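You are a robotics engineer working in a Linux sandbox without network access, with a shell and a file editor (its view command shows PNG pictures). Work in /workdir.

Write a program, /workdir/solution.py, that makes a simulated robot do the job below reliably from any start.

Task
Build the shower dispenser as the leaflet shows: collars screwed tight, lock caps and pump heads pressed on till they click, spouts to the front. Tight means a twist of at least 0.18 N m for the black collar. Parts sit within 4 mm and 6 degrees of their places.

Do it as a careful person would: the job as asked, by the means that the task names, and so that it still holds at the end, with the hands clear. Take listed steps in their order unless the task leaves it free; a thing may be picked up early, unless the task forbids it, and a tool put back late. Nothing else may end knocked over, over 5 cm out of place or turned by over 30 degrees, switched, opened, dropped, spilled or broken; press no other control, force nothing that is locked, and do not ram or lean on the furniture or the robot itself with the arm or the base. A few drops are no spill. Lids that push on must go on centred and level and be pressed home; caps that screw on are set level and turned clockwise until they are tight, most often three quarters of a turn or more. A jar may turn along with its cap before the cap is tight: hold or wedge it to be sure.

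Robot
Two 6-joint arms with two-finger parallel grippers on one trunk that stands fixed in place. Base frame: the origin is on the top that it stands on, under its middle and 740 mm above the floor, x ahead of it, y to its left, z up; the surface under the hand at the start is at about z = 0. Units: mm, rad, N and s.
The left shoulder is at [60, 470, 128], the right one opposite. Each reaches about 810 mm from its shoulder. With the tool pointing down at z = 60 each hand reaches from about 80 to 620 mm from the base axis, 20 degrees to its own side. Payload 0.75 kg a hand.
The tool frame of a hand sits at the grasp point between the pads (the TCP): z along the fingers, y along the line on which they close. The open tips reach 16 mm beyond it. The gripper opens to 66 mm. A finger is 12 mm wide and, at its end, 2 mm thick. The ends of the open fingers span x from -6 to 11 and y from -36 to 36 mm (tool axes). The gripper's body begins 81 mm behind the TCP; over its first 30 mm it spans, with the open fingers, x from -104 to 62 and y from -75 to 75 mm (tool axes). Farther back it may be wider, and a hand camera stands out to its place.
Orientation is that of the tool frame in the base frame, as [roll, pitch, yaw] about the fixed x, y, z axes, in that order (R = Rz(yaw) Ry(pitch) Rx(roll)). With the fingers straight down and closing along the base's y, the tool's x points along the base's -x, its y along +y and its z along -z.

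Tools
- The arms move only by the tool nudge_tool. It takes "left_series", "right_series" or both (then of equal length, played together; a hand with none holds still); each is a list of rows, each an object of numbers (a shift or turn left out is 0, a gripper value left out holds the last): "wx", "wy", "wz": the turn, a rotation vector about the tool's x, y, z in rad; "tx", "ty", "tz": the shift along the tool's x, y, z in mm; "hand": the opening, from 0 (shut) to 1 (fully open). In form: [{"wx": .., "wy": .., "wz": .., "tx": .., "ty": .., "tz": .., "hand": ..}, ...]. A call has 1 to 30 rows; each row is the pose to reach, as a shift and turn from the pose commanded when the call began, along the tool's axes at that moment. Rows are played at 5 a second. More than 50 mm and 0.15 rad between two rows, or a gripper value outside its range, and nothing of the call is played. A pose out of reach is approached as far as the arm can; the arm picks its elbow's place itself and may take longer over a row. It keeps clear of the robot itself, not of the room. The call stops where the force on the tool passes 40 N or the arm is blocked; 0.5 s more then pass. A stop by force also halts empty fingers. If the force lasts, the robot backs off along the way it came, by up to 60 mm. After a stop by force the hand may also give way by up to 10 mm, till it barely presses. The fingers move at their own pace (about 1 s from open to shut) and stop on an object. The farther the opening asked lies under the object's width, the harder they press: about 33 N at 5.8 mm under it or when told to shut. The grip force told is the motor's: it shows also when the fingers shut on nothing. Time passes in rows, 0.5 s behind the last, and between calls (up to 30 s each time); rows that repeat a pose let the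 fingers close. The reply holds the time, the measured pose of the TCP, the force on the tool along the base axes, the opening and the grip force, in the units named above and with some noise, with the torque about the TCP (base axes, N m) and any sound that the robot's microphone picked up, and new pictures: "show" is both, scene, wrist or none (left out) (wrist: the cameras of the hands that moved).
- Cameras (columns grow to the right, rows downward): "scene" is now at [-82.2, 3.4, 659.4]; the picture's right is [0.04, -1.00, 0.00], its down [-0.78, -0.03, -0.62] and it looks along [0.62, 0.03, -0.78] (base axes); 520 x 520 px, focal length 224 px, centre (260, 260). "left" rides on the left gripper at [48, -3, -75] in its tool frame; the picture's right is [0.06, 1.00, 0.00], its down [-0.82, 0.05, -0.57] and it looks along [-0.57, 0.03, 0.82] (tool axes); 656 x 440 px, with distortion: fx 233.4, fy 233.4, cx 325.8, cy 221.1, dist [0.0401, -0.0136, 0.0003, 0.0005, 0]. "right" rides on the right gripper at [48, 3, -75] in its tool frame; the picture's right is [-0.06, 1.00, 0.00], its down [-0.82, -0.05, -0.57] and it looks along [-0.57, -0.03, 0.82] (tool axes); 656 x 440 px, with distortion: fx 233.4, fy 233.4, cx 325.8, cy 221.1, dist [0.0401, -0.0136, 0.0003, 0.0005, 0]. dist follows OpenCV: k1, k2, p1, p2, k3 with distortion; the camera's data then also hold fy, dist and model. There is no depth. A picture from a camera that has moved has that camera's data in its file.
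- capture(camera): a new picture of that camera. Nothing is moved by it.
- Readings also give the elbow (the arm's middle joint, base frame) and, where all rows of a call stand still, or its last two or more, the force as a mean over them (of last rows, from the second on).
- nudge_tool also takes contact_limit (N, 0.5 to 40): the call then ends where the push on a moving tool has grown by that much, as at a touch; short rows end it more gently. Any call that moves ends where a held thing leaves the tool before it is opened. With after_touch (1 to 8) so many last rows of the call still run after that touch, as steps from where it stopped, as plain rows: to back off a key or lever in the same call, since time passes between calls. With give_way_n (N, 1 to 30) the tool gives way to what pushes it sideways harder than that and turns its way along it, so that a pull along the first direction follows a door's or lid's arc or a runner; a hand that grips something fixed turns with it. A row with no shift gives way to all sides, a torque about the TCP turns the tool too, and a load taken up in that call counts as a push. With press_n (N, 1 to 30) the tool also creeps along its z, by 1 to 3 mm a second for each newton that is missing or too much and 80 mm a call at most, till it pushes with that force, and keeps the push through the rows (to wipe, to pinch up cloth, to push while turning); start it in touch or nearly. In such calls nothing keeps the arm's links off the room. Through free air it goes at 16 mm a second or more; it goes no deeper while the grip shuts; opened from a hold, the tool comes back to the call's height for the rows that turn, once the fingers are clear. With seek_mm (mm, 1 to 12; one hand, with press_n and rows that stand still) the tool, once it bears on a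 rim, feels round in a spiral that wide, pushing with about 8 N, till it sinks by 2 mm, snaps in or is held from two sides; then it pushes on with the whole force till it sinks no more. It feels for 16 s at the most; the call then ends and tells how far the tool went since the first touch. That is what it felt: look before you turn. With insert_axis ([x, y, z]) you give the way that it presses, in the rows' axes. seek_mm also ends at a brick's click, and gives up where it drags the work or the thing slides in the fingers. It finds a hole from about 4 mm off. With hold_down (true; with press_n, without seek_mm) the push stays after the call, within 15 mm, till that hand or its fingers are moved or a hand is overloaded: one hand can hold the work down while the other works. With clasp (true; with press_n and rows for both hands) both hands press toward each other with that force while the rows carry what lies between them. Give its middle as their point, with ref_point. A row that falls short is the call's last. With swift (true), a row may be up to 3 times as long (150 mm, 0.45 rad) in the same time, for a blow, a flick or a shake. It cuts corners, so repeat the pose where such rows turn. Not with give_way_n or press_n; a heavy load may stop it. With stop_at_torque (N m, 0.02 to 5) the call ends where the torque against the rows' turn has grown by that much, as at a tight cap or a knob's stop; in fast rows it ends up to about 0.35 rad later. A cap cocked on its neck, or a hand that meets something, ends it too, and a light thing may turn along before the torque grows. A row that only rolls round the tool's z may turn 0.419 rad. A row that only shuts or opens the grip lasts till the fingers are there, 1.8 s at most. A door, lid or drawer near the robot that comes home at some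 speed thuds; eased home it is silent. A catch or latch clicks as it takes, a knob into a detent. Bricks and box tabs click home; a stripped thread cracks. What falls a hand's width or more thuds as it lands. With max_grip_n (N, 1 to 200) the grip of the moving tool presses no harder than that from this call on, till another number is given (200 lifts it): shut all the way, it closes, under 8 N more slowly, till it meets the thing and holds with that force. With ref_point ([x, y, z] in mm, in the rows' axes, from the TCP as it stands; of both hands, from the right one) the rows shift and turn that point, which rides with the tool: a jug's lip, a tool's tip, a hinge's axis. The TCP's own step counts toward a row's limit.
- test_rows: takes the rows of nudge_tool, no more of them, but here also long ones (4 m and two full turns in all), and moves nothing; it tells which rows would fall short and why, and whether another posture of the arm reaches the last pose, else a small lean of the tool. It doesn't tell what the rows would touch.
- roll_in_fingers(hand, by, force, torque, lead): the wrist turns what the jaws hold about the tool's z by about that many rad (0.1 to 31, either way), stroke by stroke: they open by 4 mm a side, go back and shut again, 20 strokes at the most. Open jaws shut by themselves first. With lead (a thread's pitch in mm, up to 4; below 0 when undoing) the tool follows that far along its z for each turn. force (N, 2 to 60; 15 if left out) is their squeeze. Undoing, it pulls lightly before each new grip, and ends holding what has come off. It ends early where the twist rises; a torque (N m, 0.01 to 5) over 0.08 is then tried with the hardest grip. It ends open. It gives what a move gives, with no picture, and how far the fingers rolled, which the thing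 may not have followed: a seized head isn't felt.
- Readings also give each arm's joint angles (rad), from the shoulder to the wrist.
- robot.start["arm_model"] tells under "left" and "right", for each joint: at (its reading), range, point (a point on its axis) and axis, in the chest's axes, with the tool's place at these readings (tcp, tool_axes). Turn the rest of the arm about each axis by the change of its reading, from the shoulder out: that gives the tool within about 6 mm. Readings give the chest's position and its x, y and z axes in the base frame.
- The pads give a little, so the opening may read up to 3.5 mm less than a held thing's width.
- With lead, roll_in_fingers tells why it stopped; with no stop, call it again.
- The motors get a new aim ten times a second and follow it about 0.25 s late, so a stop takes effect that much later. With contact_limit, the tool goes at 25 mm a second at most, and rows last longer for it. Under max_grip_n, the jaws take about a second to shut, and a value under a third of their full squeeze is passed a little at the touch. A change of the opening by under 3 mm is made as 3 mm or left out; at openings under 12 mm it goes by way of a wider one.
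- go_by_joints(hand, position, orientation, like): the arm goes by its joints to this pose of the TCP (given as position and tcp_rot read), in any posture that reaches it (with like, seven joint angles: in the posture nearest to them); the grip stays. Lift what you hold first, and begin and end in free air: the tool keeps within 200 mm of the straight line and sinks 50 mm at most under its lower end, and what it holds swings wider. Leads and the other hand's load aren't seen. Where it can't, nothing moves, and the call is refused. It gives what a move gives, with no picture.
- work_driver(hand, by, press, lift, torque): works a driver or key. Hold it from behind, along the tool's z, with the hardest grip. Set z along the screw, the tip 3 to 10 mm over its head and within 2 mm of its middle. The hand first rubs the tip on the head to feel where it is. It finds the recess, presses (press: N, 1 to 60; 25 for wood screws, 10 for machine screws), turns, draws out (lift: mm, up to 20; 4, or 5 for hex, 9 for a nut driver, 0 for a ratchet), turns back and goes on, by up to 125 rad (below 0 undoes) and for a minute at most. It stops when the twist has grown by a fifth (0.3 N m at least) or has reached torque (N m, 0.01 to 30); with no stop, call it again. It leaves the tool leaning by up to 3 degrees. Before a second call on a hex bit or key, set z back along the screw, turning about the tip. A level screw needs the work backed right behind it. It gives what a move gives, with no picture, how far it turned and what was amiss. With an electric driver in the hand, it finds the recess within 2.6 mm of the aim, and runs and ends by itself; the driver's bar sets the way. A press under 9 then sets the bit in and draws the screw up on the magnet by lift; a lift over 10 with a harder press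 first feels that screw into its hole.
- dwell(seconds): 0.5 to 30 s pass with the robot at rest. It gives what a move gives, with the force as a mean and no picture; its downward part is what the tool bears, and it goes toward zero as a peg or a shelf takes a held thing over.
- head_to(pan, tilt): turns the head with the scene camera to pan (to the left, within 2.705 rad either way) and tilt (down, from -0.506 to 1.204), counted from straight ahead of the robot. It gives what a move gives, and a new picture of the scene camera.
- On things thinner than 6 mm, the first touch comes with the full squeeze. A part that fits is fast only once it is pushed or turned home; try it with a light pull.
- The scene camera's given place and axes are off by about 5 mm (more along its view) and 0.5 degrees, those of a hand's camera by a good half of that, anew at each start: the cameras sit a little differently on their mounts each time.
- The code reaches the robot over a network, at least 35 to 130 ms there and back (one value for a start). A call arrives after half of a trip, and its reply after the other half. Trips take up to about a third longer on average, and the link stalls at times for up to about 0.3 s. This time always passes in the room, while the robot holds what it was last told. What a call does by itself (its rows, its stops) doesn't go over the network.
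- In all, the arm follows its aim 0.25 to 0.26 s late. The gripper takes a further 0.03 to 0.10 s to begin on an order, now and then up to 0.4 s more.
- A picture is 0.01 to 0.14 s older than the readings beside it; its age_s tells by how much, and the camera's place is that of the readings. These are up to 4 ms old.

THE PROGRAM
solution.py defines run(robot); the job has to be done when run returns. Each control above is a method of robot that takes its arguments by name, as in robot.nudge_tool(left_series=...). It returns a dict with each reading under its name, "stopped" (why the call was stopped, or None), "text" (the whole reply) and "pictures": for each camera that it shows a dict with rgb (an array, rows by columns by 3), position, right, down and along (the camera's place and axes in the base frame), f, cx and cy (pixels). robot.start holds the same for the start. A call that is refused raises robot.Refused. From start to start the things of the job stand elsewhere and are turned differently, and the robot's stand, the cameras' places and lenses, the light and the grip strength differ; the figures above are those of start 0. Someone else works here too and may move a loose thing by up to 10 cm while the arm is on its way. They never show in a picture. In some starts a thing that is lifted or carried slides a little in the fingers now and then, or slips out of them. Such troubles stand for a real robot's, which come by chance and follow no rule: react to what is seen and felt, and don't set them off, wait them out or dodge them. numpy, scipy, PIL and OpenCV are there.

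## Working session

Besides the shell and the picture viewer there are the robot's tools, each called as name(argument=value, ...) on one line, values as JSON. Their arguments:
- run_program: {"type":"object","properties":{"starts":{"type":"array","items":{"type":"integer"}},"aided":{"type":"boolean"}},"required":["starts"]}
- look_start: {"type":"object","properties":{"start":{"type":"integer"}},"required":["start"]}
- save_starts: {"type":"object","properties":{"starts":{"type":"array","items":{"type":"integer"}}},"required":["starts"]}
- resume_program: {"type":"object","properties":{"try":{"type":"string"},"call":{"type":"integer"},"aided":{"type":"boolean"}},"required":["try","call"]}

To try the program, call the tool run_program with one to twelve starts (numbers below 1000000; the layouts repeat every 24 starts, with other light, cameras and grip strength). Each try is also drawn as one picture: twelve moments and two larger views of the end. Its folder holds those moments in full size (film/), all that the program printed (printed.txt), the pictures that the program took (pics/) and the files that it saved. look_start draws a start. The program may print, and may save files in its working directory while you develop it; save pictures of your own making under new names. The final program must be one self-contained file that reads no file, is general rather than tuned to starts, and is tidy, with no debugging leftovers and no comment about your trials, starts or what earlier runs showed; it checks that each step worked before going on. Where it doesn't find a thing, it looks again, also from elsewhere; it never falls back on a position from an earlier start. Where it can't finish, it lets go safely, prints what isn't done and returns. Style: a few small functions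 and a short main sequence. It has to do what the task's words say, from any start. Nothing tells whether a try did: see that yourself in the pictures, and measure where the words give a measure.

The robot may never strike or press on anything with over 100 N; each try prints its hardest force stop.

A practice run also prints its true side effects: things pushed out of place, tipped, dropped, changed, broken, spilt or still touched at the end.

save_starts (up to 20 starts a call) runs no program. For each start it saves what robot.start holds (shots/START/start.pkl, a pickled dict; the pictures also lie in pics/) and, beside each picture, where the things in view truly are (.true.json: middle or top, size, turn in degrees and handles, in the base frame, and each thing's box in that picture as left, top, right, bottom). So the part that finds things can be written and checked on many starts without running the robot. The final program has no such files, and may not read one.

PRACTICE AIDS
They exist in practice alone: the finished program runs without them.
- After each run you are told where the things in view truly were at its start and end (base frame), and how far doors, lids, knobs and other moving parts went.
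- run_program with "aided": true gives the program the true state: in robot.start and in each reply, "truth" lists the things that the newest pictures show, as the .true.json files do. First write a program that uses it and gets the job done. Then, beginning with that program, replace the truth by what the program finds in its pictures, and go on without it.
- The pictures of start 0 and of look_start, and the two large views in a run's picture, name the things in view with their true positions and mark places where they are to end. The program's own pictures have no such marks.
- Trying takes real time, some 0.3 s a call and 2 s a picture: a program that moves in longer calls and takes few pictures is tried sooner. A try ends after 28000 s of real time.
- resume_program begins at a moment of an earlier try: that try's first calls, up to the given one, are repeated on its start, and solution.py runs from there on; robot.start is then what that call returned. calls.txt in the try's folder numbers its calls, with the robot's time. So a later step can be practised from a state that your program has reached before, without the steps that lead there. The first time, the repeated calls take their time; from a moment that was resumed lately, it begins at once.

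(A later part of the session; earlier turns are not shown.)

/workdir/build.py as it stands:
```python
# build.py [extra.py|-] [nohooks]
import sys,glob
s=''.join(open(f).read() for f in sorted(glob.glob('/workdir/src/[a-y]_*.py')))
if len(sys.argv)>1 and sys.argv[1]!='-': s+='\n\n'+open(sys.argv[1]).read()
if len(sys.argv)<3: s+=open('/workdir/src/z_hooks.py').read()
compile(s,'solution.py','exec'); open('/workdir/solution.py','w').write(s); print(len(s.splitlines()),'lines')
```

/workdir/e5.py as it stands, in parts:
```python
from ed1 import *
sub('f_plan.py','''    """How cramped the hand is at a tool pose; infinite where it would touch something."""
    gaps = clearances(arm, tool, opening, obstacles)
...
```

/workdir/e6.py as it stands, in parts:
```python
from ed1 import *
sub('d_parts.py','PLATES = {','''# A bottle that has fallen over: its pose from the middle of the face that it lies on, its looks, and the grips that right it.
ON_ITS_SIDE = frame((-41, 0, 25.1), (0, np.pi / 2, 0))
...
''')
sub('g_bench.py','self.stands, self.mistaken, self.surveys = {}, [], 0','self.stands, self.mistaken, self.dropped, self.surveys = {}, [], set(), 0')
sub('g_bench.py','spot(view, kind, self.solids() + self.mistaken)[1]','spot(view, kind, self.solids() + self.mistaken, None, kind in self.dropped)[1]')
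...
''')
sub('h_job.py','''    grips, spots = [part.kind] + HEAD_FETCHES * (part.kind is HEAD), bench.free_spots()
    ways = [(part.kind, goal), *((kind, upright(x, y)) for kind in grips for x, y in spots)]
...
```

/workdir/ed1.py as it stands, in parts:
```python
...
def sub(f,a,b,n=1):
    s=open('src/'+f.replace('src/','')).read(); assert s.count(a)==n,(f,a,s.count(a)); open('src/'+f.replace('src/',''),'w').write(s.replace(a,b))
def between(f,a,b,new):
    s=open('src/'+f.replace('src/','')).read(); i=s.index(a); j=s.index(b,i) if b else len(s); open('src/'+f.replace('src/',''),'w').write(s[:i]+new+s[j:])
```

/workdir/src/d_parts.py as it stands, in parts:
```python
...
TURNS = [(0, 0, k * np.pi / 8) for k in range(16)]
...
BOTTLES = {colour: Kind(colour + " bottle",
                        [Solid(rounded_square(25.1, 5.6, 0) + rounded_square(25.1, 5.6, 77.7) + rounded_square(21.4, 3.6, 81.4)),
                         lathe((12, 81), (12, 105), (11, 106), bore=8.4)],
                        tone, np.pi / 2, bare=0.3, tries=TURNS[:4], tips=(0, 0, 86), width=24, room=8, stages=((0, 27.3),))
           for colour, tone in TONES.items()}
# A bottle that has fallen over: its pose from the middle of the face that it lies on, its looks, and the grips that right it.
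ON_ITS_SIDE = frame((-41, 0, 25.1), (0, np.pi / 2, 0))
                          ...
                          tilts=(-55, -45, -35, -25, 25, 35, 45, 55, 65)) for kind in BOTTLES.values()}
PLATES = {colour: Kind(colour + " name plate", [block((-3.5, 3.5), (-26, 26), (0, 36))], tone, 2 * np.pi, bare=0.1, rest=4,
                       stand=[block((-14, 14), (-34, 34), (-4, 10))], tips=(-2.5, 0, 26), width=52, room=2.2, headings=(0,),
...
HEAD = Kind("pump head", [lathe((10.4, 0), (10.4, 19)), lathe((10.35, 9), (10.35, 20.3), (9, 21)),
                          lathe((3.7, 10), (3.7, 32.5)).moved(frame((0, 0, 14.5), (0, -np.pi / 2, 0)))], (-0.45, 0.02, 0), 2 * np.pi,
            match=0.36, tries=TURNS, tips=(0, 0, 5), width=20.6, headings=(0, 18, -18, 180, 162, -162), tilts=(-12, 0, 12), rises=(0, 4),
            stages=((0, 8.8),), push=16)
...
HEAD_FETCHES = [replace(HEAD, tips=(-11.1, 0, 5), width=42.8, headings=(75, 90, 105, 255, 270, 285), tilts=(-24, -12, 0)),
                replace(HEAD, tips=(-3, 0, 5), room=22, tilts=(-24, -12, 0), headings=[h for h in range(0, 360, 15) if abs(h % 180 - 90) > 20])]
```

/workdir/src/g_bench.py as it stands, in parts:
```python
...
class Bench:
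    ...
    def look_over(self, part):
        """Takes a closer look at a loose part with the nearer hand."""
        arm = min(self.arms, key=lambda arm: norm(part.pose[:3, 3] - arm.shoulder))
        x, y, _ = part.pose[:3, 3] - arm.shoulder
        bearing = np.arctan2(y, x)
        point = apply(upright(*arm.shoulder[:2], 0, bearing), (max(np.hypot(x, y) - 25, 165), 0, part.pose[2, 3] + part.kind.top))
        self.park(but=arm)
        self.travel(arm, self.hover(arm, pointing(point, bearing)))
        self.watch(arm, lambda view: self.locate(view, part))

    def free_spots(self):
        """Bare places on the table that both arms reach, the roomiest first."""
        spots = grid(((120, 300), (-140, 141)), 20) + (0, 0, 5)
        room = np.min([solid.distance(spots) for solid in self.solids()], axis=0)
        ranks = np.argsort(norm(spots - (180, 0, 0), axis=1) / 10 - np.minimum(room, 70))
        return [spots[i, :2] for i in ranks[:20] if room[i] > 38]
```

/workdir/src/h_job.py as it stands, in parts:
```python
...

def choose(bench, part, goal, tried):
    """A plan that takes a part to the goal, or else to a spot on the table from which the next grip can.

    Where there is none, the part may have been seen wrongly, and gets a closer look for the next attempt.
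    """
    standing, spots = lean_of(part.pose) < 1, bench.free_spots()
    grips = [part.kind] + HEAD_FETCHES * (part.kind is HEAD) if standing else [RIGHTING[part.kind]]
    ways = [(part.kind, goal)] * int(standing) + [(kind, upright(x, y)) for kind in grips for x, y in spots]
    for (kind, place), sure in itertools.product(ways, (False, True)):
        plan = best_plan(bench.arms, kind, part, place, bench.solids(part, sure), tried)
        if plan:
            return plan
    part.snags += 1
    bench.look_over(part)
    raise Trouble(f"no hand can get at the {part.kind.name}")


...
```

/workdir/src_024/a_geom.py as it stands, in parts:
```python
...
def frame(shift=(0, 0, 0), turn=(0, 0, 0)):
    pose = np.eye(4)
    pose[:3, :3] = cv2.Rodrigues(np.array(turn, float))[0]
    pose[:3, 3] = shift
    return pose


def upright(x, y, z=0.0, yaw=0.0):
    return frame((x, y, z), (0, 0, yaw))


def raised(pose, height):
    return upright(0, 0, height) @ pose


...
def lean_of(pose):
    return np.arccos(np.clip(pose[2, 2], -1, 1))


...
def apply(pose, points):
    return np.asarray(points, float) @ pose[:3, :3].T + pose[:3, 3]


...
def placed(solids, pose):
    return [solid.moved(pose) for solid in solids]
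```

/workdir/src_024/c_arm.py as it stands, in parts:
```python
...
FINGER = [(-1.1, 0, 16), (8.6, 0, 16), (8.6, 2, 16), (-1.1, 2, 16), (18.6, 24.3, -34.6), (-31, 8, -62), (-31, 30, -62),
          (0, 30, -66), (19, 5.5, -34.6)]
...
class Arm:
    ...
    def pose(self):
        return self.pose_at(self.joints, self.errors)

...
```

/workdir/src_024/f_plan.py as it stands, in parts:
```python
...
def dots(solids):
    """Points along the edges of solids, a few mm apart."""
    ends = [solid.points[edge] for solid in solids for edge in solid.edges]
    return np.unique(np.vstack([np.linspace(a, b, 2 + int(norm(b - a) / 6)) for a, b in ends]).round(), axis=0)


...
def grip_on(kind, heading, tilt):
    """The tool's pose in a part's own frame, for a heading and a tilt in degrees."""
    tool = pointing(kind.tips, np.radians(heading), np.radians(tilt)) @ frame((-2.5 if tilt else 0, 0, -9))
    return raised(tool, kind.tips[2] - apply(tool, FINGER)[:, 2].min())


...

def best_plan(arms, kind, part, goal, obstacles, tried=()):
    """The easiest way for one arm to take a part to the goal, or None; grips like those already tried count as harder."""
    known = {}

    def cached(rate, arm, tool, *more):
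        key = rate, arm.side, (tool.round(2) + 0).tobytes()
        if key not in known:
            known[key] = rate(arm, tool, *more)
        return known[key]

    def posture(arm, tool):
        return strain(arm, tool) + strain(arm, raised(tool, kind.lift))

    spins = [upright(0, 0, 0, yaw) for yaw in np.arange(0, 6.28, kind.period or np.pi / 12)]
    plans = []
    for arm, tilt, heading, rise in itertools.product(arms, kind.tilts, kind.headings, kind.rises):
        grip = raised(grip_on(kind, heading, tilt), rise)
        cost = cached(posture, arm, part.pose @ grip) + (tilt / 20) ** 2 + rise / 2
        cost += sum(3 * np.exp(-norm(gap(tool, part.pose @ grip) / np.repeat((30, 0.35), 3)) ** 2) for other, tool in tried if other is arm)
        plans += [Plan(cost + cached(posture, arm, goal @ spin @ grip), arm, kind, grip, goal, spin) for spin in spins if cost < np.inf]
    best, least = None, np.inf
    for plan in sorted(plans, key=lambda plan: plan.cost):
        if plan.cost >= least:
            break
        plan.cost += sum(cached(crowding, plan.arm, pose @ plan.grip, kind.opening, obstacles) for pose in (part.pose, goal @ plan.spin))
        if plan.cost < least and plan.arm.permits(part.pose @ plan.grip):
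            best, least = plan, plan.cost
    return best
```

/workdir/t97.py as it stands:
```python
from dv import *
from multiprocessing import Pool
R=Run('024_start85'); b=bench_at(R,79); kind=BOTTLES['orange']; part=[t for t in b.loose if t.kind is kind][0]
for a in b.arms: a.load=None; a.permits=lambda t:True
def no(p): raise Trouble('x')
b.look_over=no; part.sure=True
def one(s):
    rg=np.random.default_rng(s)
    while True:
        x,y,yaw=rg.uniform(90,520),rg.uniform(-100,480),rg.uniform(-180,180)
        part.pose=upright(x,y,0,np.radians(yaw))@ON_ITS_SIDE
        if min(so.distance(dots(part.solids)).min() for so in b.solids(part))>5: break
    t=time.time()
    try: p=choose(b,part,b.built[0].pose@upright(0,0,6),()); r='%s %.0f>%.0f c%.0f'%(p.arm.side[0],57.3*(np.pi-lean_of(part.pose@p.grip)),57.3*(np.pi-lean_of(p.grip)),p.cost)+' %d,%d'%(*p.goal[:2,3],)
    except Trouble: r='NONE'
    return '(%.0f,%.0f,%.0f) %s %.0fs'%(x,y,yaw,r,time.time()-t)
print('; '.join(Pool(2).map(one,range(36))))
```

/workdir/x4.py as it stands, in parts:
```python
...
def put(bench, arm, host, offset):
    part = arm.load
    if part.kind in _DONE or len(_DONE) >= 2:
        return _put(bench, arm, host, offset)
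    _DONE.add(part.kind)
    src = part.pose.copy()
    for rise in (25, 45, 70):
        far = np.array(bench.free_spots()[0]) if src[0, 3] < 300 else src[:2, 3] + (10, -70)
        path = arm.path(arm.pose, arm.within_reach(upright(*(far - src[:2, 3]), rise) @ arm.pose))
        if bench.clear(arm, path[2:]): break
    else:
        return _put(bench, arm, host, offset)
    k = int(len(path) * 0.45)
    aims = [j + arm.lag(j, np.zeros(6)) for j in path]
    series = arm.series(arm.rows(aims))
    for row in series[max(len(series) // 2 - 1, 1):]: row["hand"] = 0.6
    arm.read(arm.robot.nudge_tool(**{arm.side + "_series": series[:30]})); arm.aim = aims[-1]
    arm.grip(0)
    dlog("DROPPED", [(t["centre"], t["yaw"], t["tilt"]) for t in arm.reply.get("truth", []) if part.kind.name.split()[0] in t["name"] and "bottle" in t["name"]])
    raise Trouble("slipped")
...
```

```bash
cd /workdir; for s in 85 91 92 95; do echo == $s; ./lg 025_start$s "DROPPED|TAKE|LOCATE|SET_DOWN|LOOK|STOP|MOVE_PART T" 0 9999 16 125 | sed 's/\[([0-9]*, .*//'; done
```

```text
== 85
[35 132] LOCATE purple bottle (425.6 132.2 0.1 | -0.1 -0.1 67.6) 
[43 146] TAKE purple bottle left tilt 35 cost 4.4 w 22.2
[45 149] DROPPED [([494.0, 68.0, 25.0], 50.0, 90)]
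[45 149] MOVE_PART TROUBLE slipped
[53 172] LOCATE purple bottle (460.5 96.5 22.7 | 0.0 89.7 -40.4) 
[58 197] LOCATE purple bottle (460.5 100.3 22.3 | -0.0 90.0 -39.9) 
[58 197] LOOK_OVER (460.5 100.3 22.3 | -0.0 90.0 -39.9)
[58 197] TAKE TROUBLE no hand can get at the purple bottle
[58 197] MOVE_PART TROUBLE no hand can get at the purple bottle
[60 205] LOCATE purple bottle (460.5 100.6 22.4 | -0.0 90.0 -40.0) 
[60 205] LOOK_OVER (460.5 100.6 22.4 | -0.0 90.0 -40.0)
[60 205] TAKE TROUBLE no hand can get at the purple bottle
[60 205] MOVE_PART TROUBLE no hand can get at the purple bottle
[62 212] LOCATE purple bottle (460.6 100.5 22.5 | -0.0 90.1 -39.9) 
[62 212] LOOK_OVER (460.6 100.5 22.5 | -0.0 90.1 -39.9)
[62 212] TAKE TROUBLE no hand can get at the purple bottle
== 91
[35 137] LOCATE purple bottle (530.5 434.5 -0.4 | -0.3 -0.3 69.0) 
[43 151] TAKE purple bottle left tilt 12 cost 0.6 w 22.0
[45 154] DROPPED [([530.0, 416.0, 53.0], 161.0, 0)]
[45 154] MOVE_PART TROUBLE slipped
[51 166] LOCATE purple bottle (530.8 422.8 -0.2 | 0.2 -0.2 -18.7) 
[53 181] LOCATE purple bottle (531.0 422.1 -0.4 | 0.0 -0.3 -18.6) 
[60 200] TAKE purple bottle left tilt 12 cost 1.4 w 22.7
[82 236] MOVE_PART True
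[87 254] LOCATE TROUBLE the orange bottle is not where it was seen
[89 258] LOCATE orange bottle (485.8 -53.8 -1.9 | -0.1 -0.2 28.3) 
[96 276] TAKE orange bottle right tilt 24 cost 1.8 w 22.7
[98 280] DROPPED [([490.0, -70.0, 53.0], -153.0, 0)]
[98 280] MOVE_PART TROUBLE slipped
[104 292] LOCATE orange bottle (489.7 -68.4 -2.6 | -0.2 -0.2 27.2) 
[106 307] LOCATE orange bottle (490.0 -68.8 -2.1 | -0.3 -0.0 26.6) 
[114 331] TAKE orange bottle right tilt 24 cost 1.9 w 22.0
== 92
[35 134] LOCATE purple bottle (156.7 309.6 2.2 | -0.1 -0.1 81.2) 
[38 140] LOCATE purple bottle (156.8 309.8 2.2 | -0.1 -0.1 81.3) 
[47 156] TAKE purple bottle left tilt 12 cost 0.5 w 22.0
[49 161] DROPPED [([142.0, 219.0, 53.0], 79.0, 0)]
[49 161] MOVE_PART TROUBLE slipped
[57 185] LOCATE TROUBLE the purple bottle is not where it was seen
[59 190] LOCATE TROUBLE the purple bottle is not where it was seen
[62 197] LOCATE TROUBLE the purple bottle is not where it was seen
[64 202] LOCATE TROUBLE the purple bottle is not where it was seen
[64 202] TAKE TROUBLE the purple bottle is not where it was seen
[64 202] MOVE_PART TROUBLE the purple bottle is not where it was seen
[70 248] LOCATE purple bottle (145.3 221.1 1.4 | -0.1 0.0 79.0) 
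[80 269] TAKE purple bottle left tilt 12 cost 0.5 w 22.0
[106 308] MOVE_PART True
[108 313] LOCATE orange bottle (469.8 137.8 -2.7 | 0.1 0.0 -1.0) 
[116 332] TAKE orange bottle left tilt 0 cost 0.2 w 22.8
== 95
[36 137] LOCATE purple bottle (400.7 346.8 -0.5 | 0.0 -0.1 65.7) 
[38 148] LOCATE purple bottle (401.1 344.8 -0.1 | -0.1 -0.0 65.1) 
[46 163] TAKE purple bottle left tilt 35 cost 3.7 w 22.3
[48 166] DROPPED [([399.0, 330.0, 53.0], 152.0, 0)]
[48 166] MOVE_PART TROUBLE slipped
[54 177] LOCATE TROUBLE the purple bottle is not where it was seen
[56 189] LOCATE TROUBLE the purple bottle is not where it was seen
[59 200] LOCATE TROUBLE the purple bottle is not where it was seen
[61 210] LOCATE TROUBLE the purple bottle is not where it was seen
[61 210] TAKE TROUBLE the purple bottle is not where it was seen
[61 210] MOVE_PART TROUBLE the purple bottle is not where it was seen
[65 255] LOCATE purple bottle (398.4 338.0 0.1 | 0.0 -0.0 61.7) 
[74 276] TAKE purple bottle left tilt 35 cost 3.4 w 22.0
[97 316] MOVE_PART True
[99 324] LOCATE orange bottle (502.8 388.0 -2.2 | 0.1 -0.3 32.1) 
[107 337] TAKE orange bottle left tilt 24 cost 1.6 w 22.9
```

```bash
cd /workdir && export OMP_NUM_THREADS=1 OPENBLAS_NUM_THREADS=1; cat > e7.py <<'E'
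from ed1 import *
between('d_parts.py','# A bottle that has fallen over','PLATES = {','''# A bottle that has fallen over: its pose from the middle of the face that it lies on, and its looks and grips from there.
ON_ITS_SIDE = frame((-41, 0, 25.1), (0, np.pi / 2, 0))
TOPPLED = {kind: replace(kind, solids=placed(kind.solids, ON_ITS_SIDE), period=2 * np.pi, tries=TURNS, tips=(0, 0, 16), width=50.2,
                         room=7.5, headings=(0, 180), tilts=range(-55, 56, 10)) for kind in BOTTLES.values()}
''')
sub('f_plan.py','''    return raised(tool, kind.tips[2] - apply(tool, FINGER)[:, 2].min())
''','''    tool = raised(tool, kind.tips[2] - apply(tool, FINGER)[:, 2].min())
    return inv(ON_ITS_SIDE) @ tool if kind in TOPPLED.values() else tool
''')
sub('f_plan.py','''def best_plan(arms, kind, part, goal, obstacles, tried=()):
    """The easiest way for one arm to take a part to the goal, or None; grips like those already tried count as harder."""
''','''def best_plan(arms, kind, part, goal, obstacles, tried=()):
    """The easiest way for one arm to take a part to the goal, or None; grips like those already tried count as harder."""
''')
sub('f_plan.py','''    spins = [upright(0, 0, 0, yaw) for yaw in np.arange(0, 6.28, kind.period or np.pi / 12)]
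''','''    period = 0 if kind in TOPPLED.values() and lean_of(goal) < 1 else kind.period
    spins = [upright(0, 0, 0, yaw) for yaw in np.arange(0, 6.28, period or np.pi / 12)]
''')
between('h_job.py','def choose(','    for (kind, place), sure in','''def ways_to(goal, part, spots):
    """How to hold a part and where to take it, the best first. A toppled bottle is stood up, or else laid closer."""
    if lean_of(part.pose) > 1:
        places = [upright(x, y) for x, y in spots[:4]] + [upright(x, y, 0, yaw) @ ON_ITS_SIDE for x, y in spots[:2] for yaw in (-1.6, 1.6)]
        return [(TOPPLED[part.kind], place) for place in places]
    grips = [part.kind] + HEAD_FETCHES * (part.kind is HEAD)
    return [(part.kind, goal), *((kind, upright(x, y)) for kind in grips for x, y in spots)]


def choose(bench, part, goal, tried):
    """A plan that takes a part to the goal, or else to a spot on the table from which the next grip can.

    Where there is none, the part may have been seen wrongly, and gets a closer look for the next attempt.
    """
''')
sub('h_job.py','itertools.product(ways, (False, True))','itertools.product(ways_to(goal, part, bench.free_spots()), (False, True))')
sub('g_bench.py','''(max(np.hypot(x, y) - 25, 165), 0, part.pose[2, 3] + part.kind.top))''','''(max(np.hypot(x, y) - 25, 165), 0, dots(part.solids)[:, 2].max()))''')
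E
python3 e7.py; sed -i "s/57.3\*(np.pi-lean_of(p.grip))/57.3*(np.pi-lean_of(p.goal@p.spin@p.grip))/; s/+' %d,%d'%(\*p.goal\[:2,3\],)/+' lay'*int(lean_of(p.goal)>1)/; s/range(36)/range(60)/; s/rg.uniform(90,520)/rg.uniform(90,540)/" t97.py; timeout 560 python3 t97.py | sed 's/ [0-9]s;/;/g'
```

```text
(476,-81,83) l 45>45 c9; (320,451,-128) l 35>55 c8; (208,73,113) r 15>15 c7 lay; (129,37,108) l 35>55 c7; (514,197,171) l 45>45 c9; (540,278,-96) l 35>55 c8; (259,473,48) l 35>55 c7; (371,420,99) l 35>55 c8; (237,473,-65) l 25>65 c29; (482,66,37) l 5>5 c3 lay; (520,20,118) l 45>45 c7; (148,190,37) l 35>55 c8; (203,449,-112) l 35>55 c9; (533,66,113) l 45>45 c8; (464,109,73) l 35>55 c9; (110,232,-127) l 35>55 c7; (247,260,-172) l 35>55 c8; (470,-7,21) r 25>25 c2 lay; (145,82,85) l 35>55 c11; (279,437,-81) l 25>65 c29; (406,256,-12) l 35>55 c7; (442,251,76) l 35>55 c8; (449,144,-143) l 5>5 c2 lay 17s; (402,272,-134) l 35>55 c10; (483,-50,87) l 45>45 c8; (536,356,-136) l 35>55 c8; (169,194,-57) l 35>55 c7; (236,440,104) l 35>55 c8; (104,-71,-61) r 35>55 c9; (113,194,7) l 35>55 c8; (357,354,132) l 35>55 c10; (496,-61,62) r 15>15 c1 lay; (162,232,-44) l 35>55 c7; (430,215,-107) l 35>55 c12; (383,181,104) l 25>65 c34; (516,-44,-180) r 45>45 c8; (331,408,-91) l 25>65 c29; (407,284,-155) l 35>55 c8; (376,441,-166) l 35>55 c10; (158,33,159) l 25>65 c7; (418,302,159) l 5>5 c0 lay; (519,345,-135) l 55>35 c15; (438,155,129) l 35>55 c6; (468,241,-99) l 35>55 c7; (145,50,-34) l 25>65 c6; (455,196,101) l 45>45 c9; (498,-55,-82) r 45>45 c9; (424,337,-13) l 35>55 c7; (403,278,131) l 35>55 c12; (439,478,3) l 35>55 c7; (528,37,53) r 35>35 c5 lay; (514,78,-88) l 15>15 c1 lay; (93,219,169) l 35>55 c8; (95,317,-61) l 35>55 c7; (509,175,76) l 35>55 c9; (407,449,-156) l 35>55 c9; (416,216,-95) l 35>55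 c9; (398,172,123) l 35>55 c8; (184,391,-129) l 35>55 c9; (511,147,74) l 35>55 c9 1s
```

```bash
cd /workdir && sed -i 's/len(_DONE) >= 2/len(_DONE) >= 3/; s/for rise in (25, 45, 70)/for rise in (45, 70)/; s/(10, -70)/(25, -110)/' x4.py && python3 build.py x4.py
```

```text
1639 lines
```

run_program(starts=[85,92,79,94], aided=true)

```text
start 85: the program ran to its end; ended at 639 s after 262 calls; force stops 0; side effects: none; picture: runs/026_start85/film.png
truly, at the start (base frame, mm): green dispenser bottle middle [446.0, 400.0, 53.0], turned -45.0 degrees; green name plate middle [319.0, 188.0, 22.0], turned -90.0 degrees; dip tube pump middle [434.0, -294.0, 71.0], turned -90.0 degrees; orange dispenser bottle middle [67.0, 157.0, 53.0], turned 95.0 degrees; orange name plate middle [319.0, 312.0, 22.0], turned -90.0 degrees; dip tube pump middle [434.0, -350.0, 71.0], turned -90.0 degrees; purple dispenser bottle middle [419.0, 134.0, 53.0], turned 68.0 degrees; purple name plate middle [319.0, 250.0, 22.0], turned -90.0 degrees; dip tube pump middle [434.0, -406.0, 71.0], turned -90.0 degrees; lock bar middle [239.0, 240.0, 16.0], turned -90.0 degrees; black collar middle [345.0, -301.0, 9.0], turned -84.0 degrees; pump head middle [159.0, -278.0, 11.0], turned -114.0 degrees; black collar middle [338.0, -379.0, 9.0], turned 108.0 degrees; pump head middle [253.0, -289.0, 11.0], turned -111.0 degrees; black collar middle [345.0, -479.0, 9.0], turned -171.0 degrees; pump head middle [218.0, -389.0, 11.0], turned -123.0 degrees
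truly, at the end (base frame, mm): green dispenser bottle middle [334.0, 30.0, 59.0], turned 180.0 degrees; green name plate middle [319.0, 188.0, 22.0], turned -90.0 degrees; dip tube pump middle [434.0, -294.0, 71.0], turned -90.0 degrees; orange dispenser bottle middle [334.0, -50.0, 59.0], turned 92.0 degrees; orange name plate middle [319.0, 312.0, 22.0], turned -90.0 degrees; dip tube pump middle [434.0, -350.0, 71.0], turned -90.0 degrees; purple dispenser bottle middle [334.0, -130.0, 59.0], turned -2.0 degrees; purple name plate middle [319.0, 250.0, 22.0], turned -90.0 degrees; dip tube pump middle [434.0, -406.0, 71.0], turned -90.0 degrees; lock bar middle [239.0, 240.0, 16.0], turned -90.0 degrees; black collar middle [345.0, -301.0, 9.0], turned -84.0 degrees; pump head middle [159.0, -278.0, 11.0], turned -114.0 degrees; black collar middle [338.0, -379.0, 9.0], turned 108.0 degrees; pump head middle [253.0, -289.0, 11.0], turned -111.0 degrees; black collar middle [345.0, -479.0, 9.0], turned -171.0 degrees; pump head middle [218.0, -389.0, 11.0], turned -123.0 degrees

start 92: the program ran to its end; ended at 1064 s after 283 calls; force stops 0; side effects: none; picture: runs/026_start92/film.png
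truly, at the start (base frame, mm): green dispenser bottle middle [470.0, -31.0, 53.0], turned -26.0 degrees; green name plate middle [319.0, 288.0, 22.0], turned -90.0 degrees; dip tube pump middle [434.0, -194.0, 71.0], turned -90.0 degrees; orange dispenser bottle middle [466.0, 128.0, 53.0], turned -1.0 degrees; orange name plate middle [319.0, 412.0, 22.0], turned -90.0 degrees; dip tube pump middle [434.0, -250.0, 71.0], turned -90.0 degrees; purple dispenser bottle middle [154.0, 306.0, 53.0], turned 81.0 degrees; purple name plate middle [319.0, 350.0, 22.0], turned -90.0 degrees; dip tube pump middle [434.0, -306.0, 71.0], turned -90.0 degrees; lock bar middle [239.0, 340.0, 16.0], turned -90.0 degrees; black collar middle [367.0, -210.0, 9.0], turned -105.0 degrees; pump head middle [136.0, -113.0, 11.0], turned -56.0 degrees; black collar middle [336.0, -266.0, 9.0], turned -85.0 degrees; pump head middle [189.0, -244.0, 11.0], turned -58.0 degrees; black collar middle [348.0, -343.0, 9.0], turned -65.0 degrees; pump head middle [130.0, -297.0, 11.0], turned -79.0 degrees
truly, at the end (base frame, mm): green dispenser bottle middle [463.0, -33.0, 53.0], turned -26.0 degrees; green name plate middle [319.0, 288.0, 22.0], turned -90.0 degrees; dip tube pump middle [434.0, -194.0, 71.0], turned -90.0 degrees; orange dispenser bottle middle [117.0, 12.0, 53.0], turned 136.0 degrees; orange name plate middle [319.0, 412.0, 22.0], turned -90.0 degrees; dip tube pump middle [434.0, -250.0, 71.0], turned -90.0 degrees; purple dispenser bottle middle [333.0, -29.0, 59.0], turned 180.0 degrees; purple name plate middle [319.0, 350.0, 22.0], turned -90.0 degrees; dip tube pump middle [434.0, -306.0, 71.0], turned -90.0 degrees; lock bar middle [239.0, 340.0, 16.0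], turned -90.0 degrees; black collar middle [367.0, -210.0, 9.0], turned -105.0 degrees; pump head middle [136.0, -113.0, 11.0], turned -56.0 degrees; black collar middle [336.0, -266.0, 9.0], turned -85.0 degrees; pump head middle [189.0, -244.0, 11.0], turned -58.0 degrees; black collar middle [348.0, -343.0, 9.0], turned -65.0 degrees; pump head middle [130.0, -297.0, 11.0], turned -79.0 degrees
GIVEUP the orange bottle is not where it was seen
Not done: the orange bottle is not where it was seen. Still to be fitted: 1 x green bottle, 1 x orange bottle, 3 x pump, 1 x lock bar, 1 x green name plate, 1 x orange name plate, 1 x purple name plate, 2 x lock cap, 3 x collar, 3 x pump head

start 79: the program ran to its end; ended at 997 s after 267 calls; force stops 0; side effects: none; picture: runs/026_start79/film.png
truly, at the start (base frame, mm): green dispenser bottle middle [535.0, 378.0, 53.0], turned -57.0 degrees; green name plate middle [319.0, 288.0, 22.0], turned -90.0 degrees; dip tube pump middle [434.0, -194.0, 71.0], turned -90.0 degrees; orange dispenser bottle middle [398.0, 251.0, 53.0], turned -103.0 degrees; orange name plate middle [319.0, 412.0, 22.0], turned -90.0 degrees; dip tube pump middle [434.0, -250.0, 71.0], turned -90.0 degrees; purple dispenser bottle middle [63.0, 201.0, 53.0], turned -12.0 degrees; purple name plate middle [319.0, 350.0, 22.0], turned -90.0 degrees; dip tube pump middle [434.0, -306.0, 71.0], turned -90.0 degrees; lock bar middle [239.0, 340.0, 16.0], turned -90.0 degrees; black collar middle [256.0, -136.0, 9.0], turned -62.0 degrees; pump head middle [328.0, -242.0, 11.0], turned -162.0 degrees; black collar middle [352.0, -182.0, 9.0], turned -73.0 degrees; pump head middle [245.0, -236.0, 11.0], turned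 -67.0 degrees; black collar middle [379.0, -354.0, 9.0], turned -77.0 degrees; pump head middle [303.0, -332.0, 11.0], turned -51.0 degrees
truly, at the end (base frame, mm): green dispenser bottle middle [641.0, 233.0, 25.0], turned 68.0 degrees; green name plate middle [319.0, 288.0, 22.0], turned -90.0 degrees; dip tube pump middle [434.0, -194.0, 71.0], turned -90.0 degrees; orange dispenser bottle middle [335.0, 49.0, 59.0], turned -90.0 degrees; orange name plate middle [319.0, 412.0, 22.0], turned -90.0 degrees; dip tube pump middle [434.0, -250.0, 71.0], turned -90.0 degrees; purple dispenser bottle middle [334.0, -30.0, 59.0], turned 1.0 degrees; purple name plate middle [319.0, 350.0, 22.0], turned -90.0 degrees; dip tube pump middle [434.0, -306.0, 71.0], turned -90.0 degrees; lock bar middle [239.0, 340.0, 16.0], turned -90.0 degrees; black collar middle [256.0, -136.0, 9.0], turned -62.0 degrees; pump head middle [328.0, -242.0, 11.0], turned -162.0 degrees; black collar middle [352.0, -182.0, 9.0], turned -73.0 degrees; pump head middle [245.0, -236.0, 11.0], turned -67.0 degrees; black collar middle [379.0, -354.0, 9.0], turned -77.0 degrees; pump head middle [303.0, -332.0, 11.0], turned -51.0 degrees
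GIVEUP the green bottle is not where it was seen
Not done: the green bottle is not where it was seen. Still to be fitted: 1 x green bottle, 3 x pump, 1 x lock bar, 1 x green name plate, 1 x orange name plate, 1 x purple name plate, 2 x lock cap, 3 x collar, 3 x pump head

start 94: the program ran to its end; ended at 801 s after 181 calls; force stops 0; side effects: none; picture: runs/026_start94/film.png
truly, at the start (base frame, mm): green dispenser bottle middle [35.0, 256.0, 53.0], turned 161.0 degrees; green name plate middle [319.0, 288.0, 22.0], turned -90.0 degrees; dip tube pump middle [434.0, -194.0, 71.0], turned -90.0 degrees; orange dispenser bottle middle [427.0, 318.0, 53.0], turned 124.0 degrees; orange name plate middle [319.0, 412.0, 22.0], turned -90.0 degrees; dip tube pump middle [434.0, -250.0, 71.0], turned -90.0 degrees; purple dispenser bottle middle [500.0, 145.0, 53.0], turned 165.0 degrees; purple name plate middle [319.0, 350.0, 22.0], turned -90.0 degrees; dip tube pump middle [434.0, -306.0, 71.0], turned -90.0 degrees; lock bar middle [239.0, 340.0, 16.0], turned -90.0 degrees; black collar middle [409.0, -116.0, 9.0], turned -107.0 degrees; pump head middle [255.0, -155.0, 11.0], turned -80.0 degrees; black collar middle [186.0, -197.0, 9.0], turned 104.0 degrees; pump head middle [165.0, -123.0, 11.0], turned -125.0 degrees; black collar middle [358.0, -242.0, 9.0], turned -108.0 degrees; pump head middle [155.0, -295.0, 11.0], turned -76.0 degrees
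truly, at the end (base frame, mm): green dispenser bottle middle [35.0, 256.0, 53.0], turned 161.0 degrees; green name plate middle [319.0, 288.0, 22.0], turned -90.0 degrees; dip tube pump middle [434.0, -194.0, 71.0], turned -90.0 degrees; orange dispenser bottle middle [427.0, 318.0, 53.0], turned 124.0 degrees; orange name plate middle [319.0, 412.0, 22.0], turned -90.0 degrees; dip tube pump middle [434.0, -250.0, 71.0], turned -90.0 degrees; purple dispenser bottle middle [114.0, 11.0, 53.0], turned -44.0 degrees; purple name plate middle [319.0, 350.0, 22.0], turned -90.0 degrees; dip tube pump middle [434.0, -306.0, 71.0], turned -90.0 degrees; lock bar middle [239.0, 340.0, 16.0], turned -90.0 degrees; black collar middle [409.0, -116.0, 9.0], turned -107.0 degrees; pump head middle [255.0, -155.0, 11.0], turned -80.0 degrees; black collar middle [186.0, -197.0, 9.0], turned 104.0 degrees; pump head middle [165.0, -123.0, 11.0], turned -125.0 degrees; black collar middle [358.0, -242.0, 9.0], turned -108.0 degrees; pump head middle [155.0, -295.0, 11.0], turned -76.0 degrees
GIVEUP the purple bottle is not where it was seen
Not done: the purple bottle is not where it was seen. Still to be fitted: 1 x green bottle, 1 x orange bottle, 1 x purple bottle, 3 x pump, 1 x lock bar, 1 x green name plate, 1 x orange name plate, 1 x purple name plate, 2 x lock cap, 3 x collar, 3 x pump head
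```

```bash
cd /workdir; for s in 92 79 94; do echo == $s; ./lg 026_start$s "DROPPED|TAKE|LOCATE [a-z]|SET_DOWN|LOOK|STOP|LOWER.*rim 4|SURVEY" 40 9999 90 400 | sed 's/\[([0-9]*, .*//; s/SURVEY.*; \([a-z]* bottle [-0-9]* [-0-9]*;\) *$/SURVEY \1/' | tail -21 | cut -c1-115; done
```

```text
== 92
[149 438] LOCATE orange bottle (469.1 138.7 -2.5 | -0.2 -0.0 179.5) 
[156 455] TAKE orange bottle left tilt 0 cost 0.1 w 22.8
[158 459] DROPPED [([522.0, -10.0, 25.0], 11.0, 90)]
[166 482] LOCATE orange bottle (516.2 47.4 25.7 | -0.0 90.0 -77.6) 
[171 520] LOCATE orange bottle (532.2 -20.6 24.3 | -0.0 90.0 102.1) 
[173 538] LOCATE orange bottle (533.1 -24.5 23.5 | -0.0 89.9 102.4) 
[179 563] TAKE orange bottle left-relay tilt 55 cost 6.0 w 49.0
[202 603] LOWER 26.9 rim 4 floor -2 r 0 off (0.2 -9.9 26.9 | -2.3 2.3 1.5) F [-5.1, 12.4, 28.8]
[206 609] SET_DOWN 
[216 646] TAKE TROUBLE the orange bottle is not where it was seen
[219 663] SURVEY base 340 56; pump rack 443 -244; leaflet 565 102; lock bar 238 345; green bottle 469 -25; lock cap
[229 720] TAKE TROUBLE the orange bottle is not where it was seen
[232 737] SURVEY base 340 56; pump rack 443 -244; leaflet 565 102; lock bar 238 345; green bottle 469 -25; lock cap
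[242 807] TAKE TROUBLE the orange bottle is not where it was seen
[245 830] SURVEY base 340 56; pump rack 443 -244; leaflet 565 102; lock bar 238 345; green bottle 469 -25; lock cap
[255 886] TAKE TROUBLE the orange bottle is not where it was seen
[257 900] SURVEY base 340 56; pump rack 443 -244; leaflet 565 102; lock bar 238 345; green bottle 469 -25; lock cap
[267 970] TAKE TROUBLE the orange bottle is not where it was seen
[270 990] SURVEY base 340 56; pump rack 443 -244; leaflet 565 102; lock bar 238 345; green bottle 469 -25; lock cap
[280 1047] TAKE TROUBLE the orange bottle is not where it was seen
[283 1064] SURVEY base 340 56; pump rack 443 -244; leaflet 565 102; lock bar 238 345; green bottle 469 -25; lock ca
== 79
[149 423] LOCATE orange bottle (160.3 -0.7 -2.2 | -0.3 -0.2 46.0) 
[156 439] TAKE orange bottle left tilt 0 cost 0.1 w 23.0
[174 470] LOCATE green bottle (529.7 372.5 -0.3 | -0.1 -0.3 33.0) 
[180 480] TAKE green bottle left tilt 0 cost 0.0 w 23.0
[182 485] DROPPED [([641.0, 233.0, 25.0], 68.0, 90)]
[195 527] TAKE TROUBLE the green bottle is not where it was seen
[197 542] SURVEY base 330 43; pump rack 432 -259; leaflet 524 -25; lock cap 189 76; green bottle 361 327; pump 432 
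[207 614] TAKE TROUBLE the green bottle is not where it was seen
[210 639] SURVEY base 330 43; pump rack 432 -259; leaflet 524 -25; lock cap 189 76; green bottle 591 232; pump 432 
[220 702] TAKE TROUBLE the green bottle is not where it was seen
[222 718] SURVEY base 330 43; pump rack 432 -259; leaflet 524 -25; lock cap 189 76; green bottle 658 227; pump 432 
[231 772] LOOK_OVER TROUBLE the green bottle is not where it was seen
[231 772] TAKE TROUBLE the green bottle is not where it was seen
[233 784] SURVEY base 330 43; pump rack 432 -259; leaflet 524 -25; lock cap 189 76; green bottle 320 278; pump 432 
[242 838] TAKE TROUBLE the green bottle is not where it was seen
[244 852] SURVEY base 330 43; pump rack 432 -259; leaflet 524 -25; lock cap 189 76; green bottle 554 223; pump 432 
[254 915] TAKE TROUBLE the green bottle is not where it was seen
[256 931] SURVEY base 330 43; pump rack 432 -259; leaflet 524 -25; lock cap 189 76; green bottle 658 227; pump 432 
[265 984] LOOK_OVER TROUBLE the green bottle is not where it was seen
[265 984] TAKE TROUBLE the green bottle is not where it was seen
[267 997] SURVEY base 330 43; pump rack 432 -259; leaflet 524 -25; lock cap 189 76; green bottle 594 233; pump 432 
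== 94
[48 163] TAKE purple bottle left tilt 12 cost 0.8 w 22.9
[50 167] DROPPED [([535.0, -22.0, 25.0], -163.0, 90)]
[61 199] LOCATE purple bottle (525.9 30.6 24.1 | 0.1 90.0 -74.0) 
[64 212] LOCATE purple bottle (547.9 -45.1 24.9 | -0.0 89.8 106.3) 
[66 229] LOCATE purple bottle (547.9 -45.3 24.7 | -0.0 89.8 106.4) 
[74 256] TAKE purple bottle left-relay tilt 55 cost 6.6 w 48.7
[97 294] LOWER 25.4 rim 4 floor -2 r 0 off (0.3 -7.4 25.4 | -2.0 1.5 1.1) F [-4.4, 11.7, 28.9]
[101 299] SET_DOWN 
[113 349] TAKE TROUBLE the purple bottle is not where it was seen
[116 368] SURVEY base 342 51; leaflet 583 187; pump rack 440 -250; green bottle 42 259; orange bottle 437 320; purp
[126 428] TAKE TROUBLE the purple bottle is not where it was seen
[129 446] SURVEY base 342 51; leaflet 583 187; pump rack 441 -251; green bottle 42 260; orange bottle 436 320; purp
[139 517] TAKE TROUBLE the purple bottle is not where it was seen
[142 540] SURVEY base 342 51; leaflet 583 187; pump rack 440 -251; green bottle 42 260; orange bottle 438 318; purp
[152 595] TAKE TROUBLE the purple bottle is not where it was seen
[155 607] SURVEY base 342 51; leaflet 583 187; pump rack 441 -250; green bottle 42 259; orange bottle 437 319; purp
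[165 694] TAKE TROUBLE the purple bottle is not where it was seen
[168 720] SURVEY base 342 51; leaflet 583 187; pump rack 441 -251; green bottle 41 260; orange bottle 436 320; purp
[178 782] TAKE TROUBLE the purple bottle is not where it was seen
[181 801] SURVEY base 342 51; leaflet 583 187; pump rack 441 -251; green bottle 43 260; orange bottle 438 319; purp
```

```bash
cd /workdir && ls && wc -l src/*.py && ls runs 2>/dev/null | tail -30
```

```text
baseV.pkl
baseV2.pkl
baseV3.pkl
bm.py
body.py
build.py
calG.pkl
cam.py
crop.py
dims.py
dv.py
e1.py
e2.py
e3.py
e4.py
e5.py
e6.py
e7.py
ed1.py
ev.py
extra.py
fin.py
fingG.pkl
fingV.pkl
hand.pkl
heads.pkl
kin.py
l1.log
l1.pkl
l2.pkl
lg
lib0.py
loc.pkl
mkloc.py
mkx.py
mock.py
mont.py
old
pics
rep
rep1.log
rep13.log
replay.py
runs
sh.py
shots
show.py
sol015.py
sol017.py
sol019.py
sol022.py
sol024.py
solution.py
src
src_014
src_015
src_017
src_019
src_022
src_024
st.py
start0
t1.py
t10.py
t11.py
t12.py
t13.py
t14.py
t15.py
t16.py
t17.py
t18.py
t19.py
t2.py
t20.py
t21.py
t22.py
t23.py
t24.py
t25.py
t26.py
t27.py
t28.py
t29.py
t3.py
t30.py
t31.py
t32.py
t33.py
t34.py
t35.py
t36.py
t37.py
t38.py
t39.py
t39b.py
t4.py
t40.py
t41.py
t42.py
t43.py
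t44.py
t45.py
t46.py
t47.py
t48.py
t49.py
t5.py
t50.py
t51.py
t52.py
t53.py
t54.py
t55.py
t56.py
t57.py
t58.py
t6.py
t60.py
t61.py
t62.py
t63.py
t64.py
t65.py
t66.py
t67.py
t68.py
t69.py
t7.py
t70.py
t71.py
t72.py
t73.py
t8.py
t80.py
t81.py
t82.py
t83.py
t84.py
t85.py
t86.py
t87.py
t88.py
t89.py
t9.py
t90.py
t91.npy
t91.py
t92.py
t93.py
t94.py
t95.py
t96.py
t97.py
tab.py
v
x1.py
x2.py
x3.py
x4.py
x_body.py
x_feel.py
z.py
  146 src/a_geom.py
  177 src/b_vision.py
  271 src/c_arm.py
  109 src/d_parts.py
  103 src/e_find.py
   91 src/f_plan.py
  193 src/g_bench.py
  403 src/h_job.py
  116 src/z_hooks.py
 1609 total
021_start62
022_start72
022_start75
022_start76
022_start82
022_start86
022_start87
022_start88
022_start93
023_start72
024_start73
024_start74
024_start77
024_start78
024_start79
024_start80
024_start81
024_start83
024_start84
024_start85
024_start89
024_start94
025_start85
025_start91
025_start92
025_start95
026_start79
026_start85
026_start92
026_start94
```

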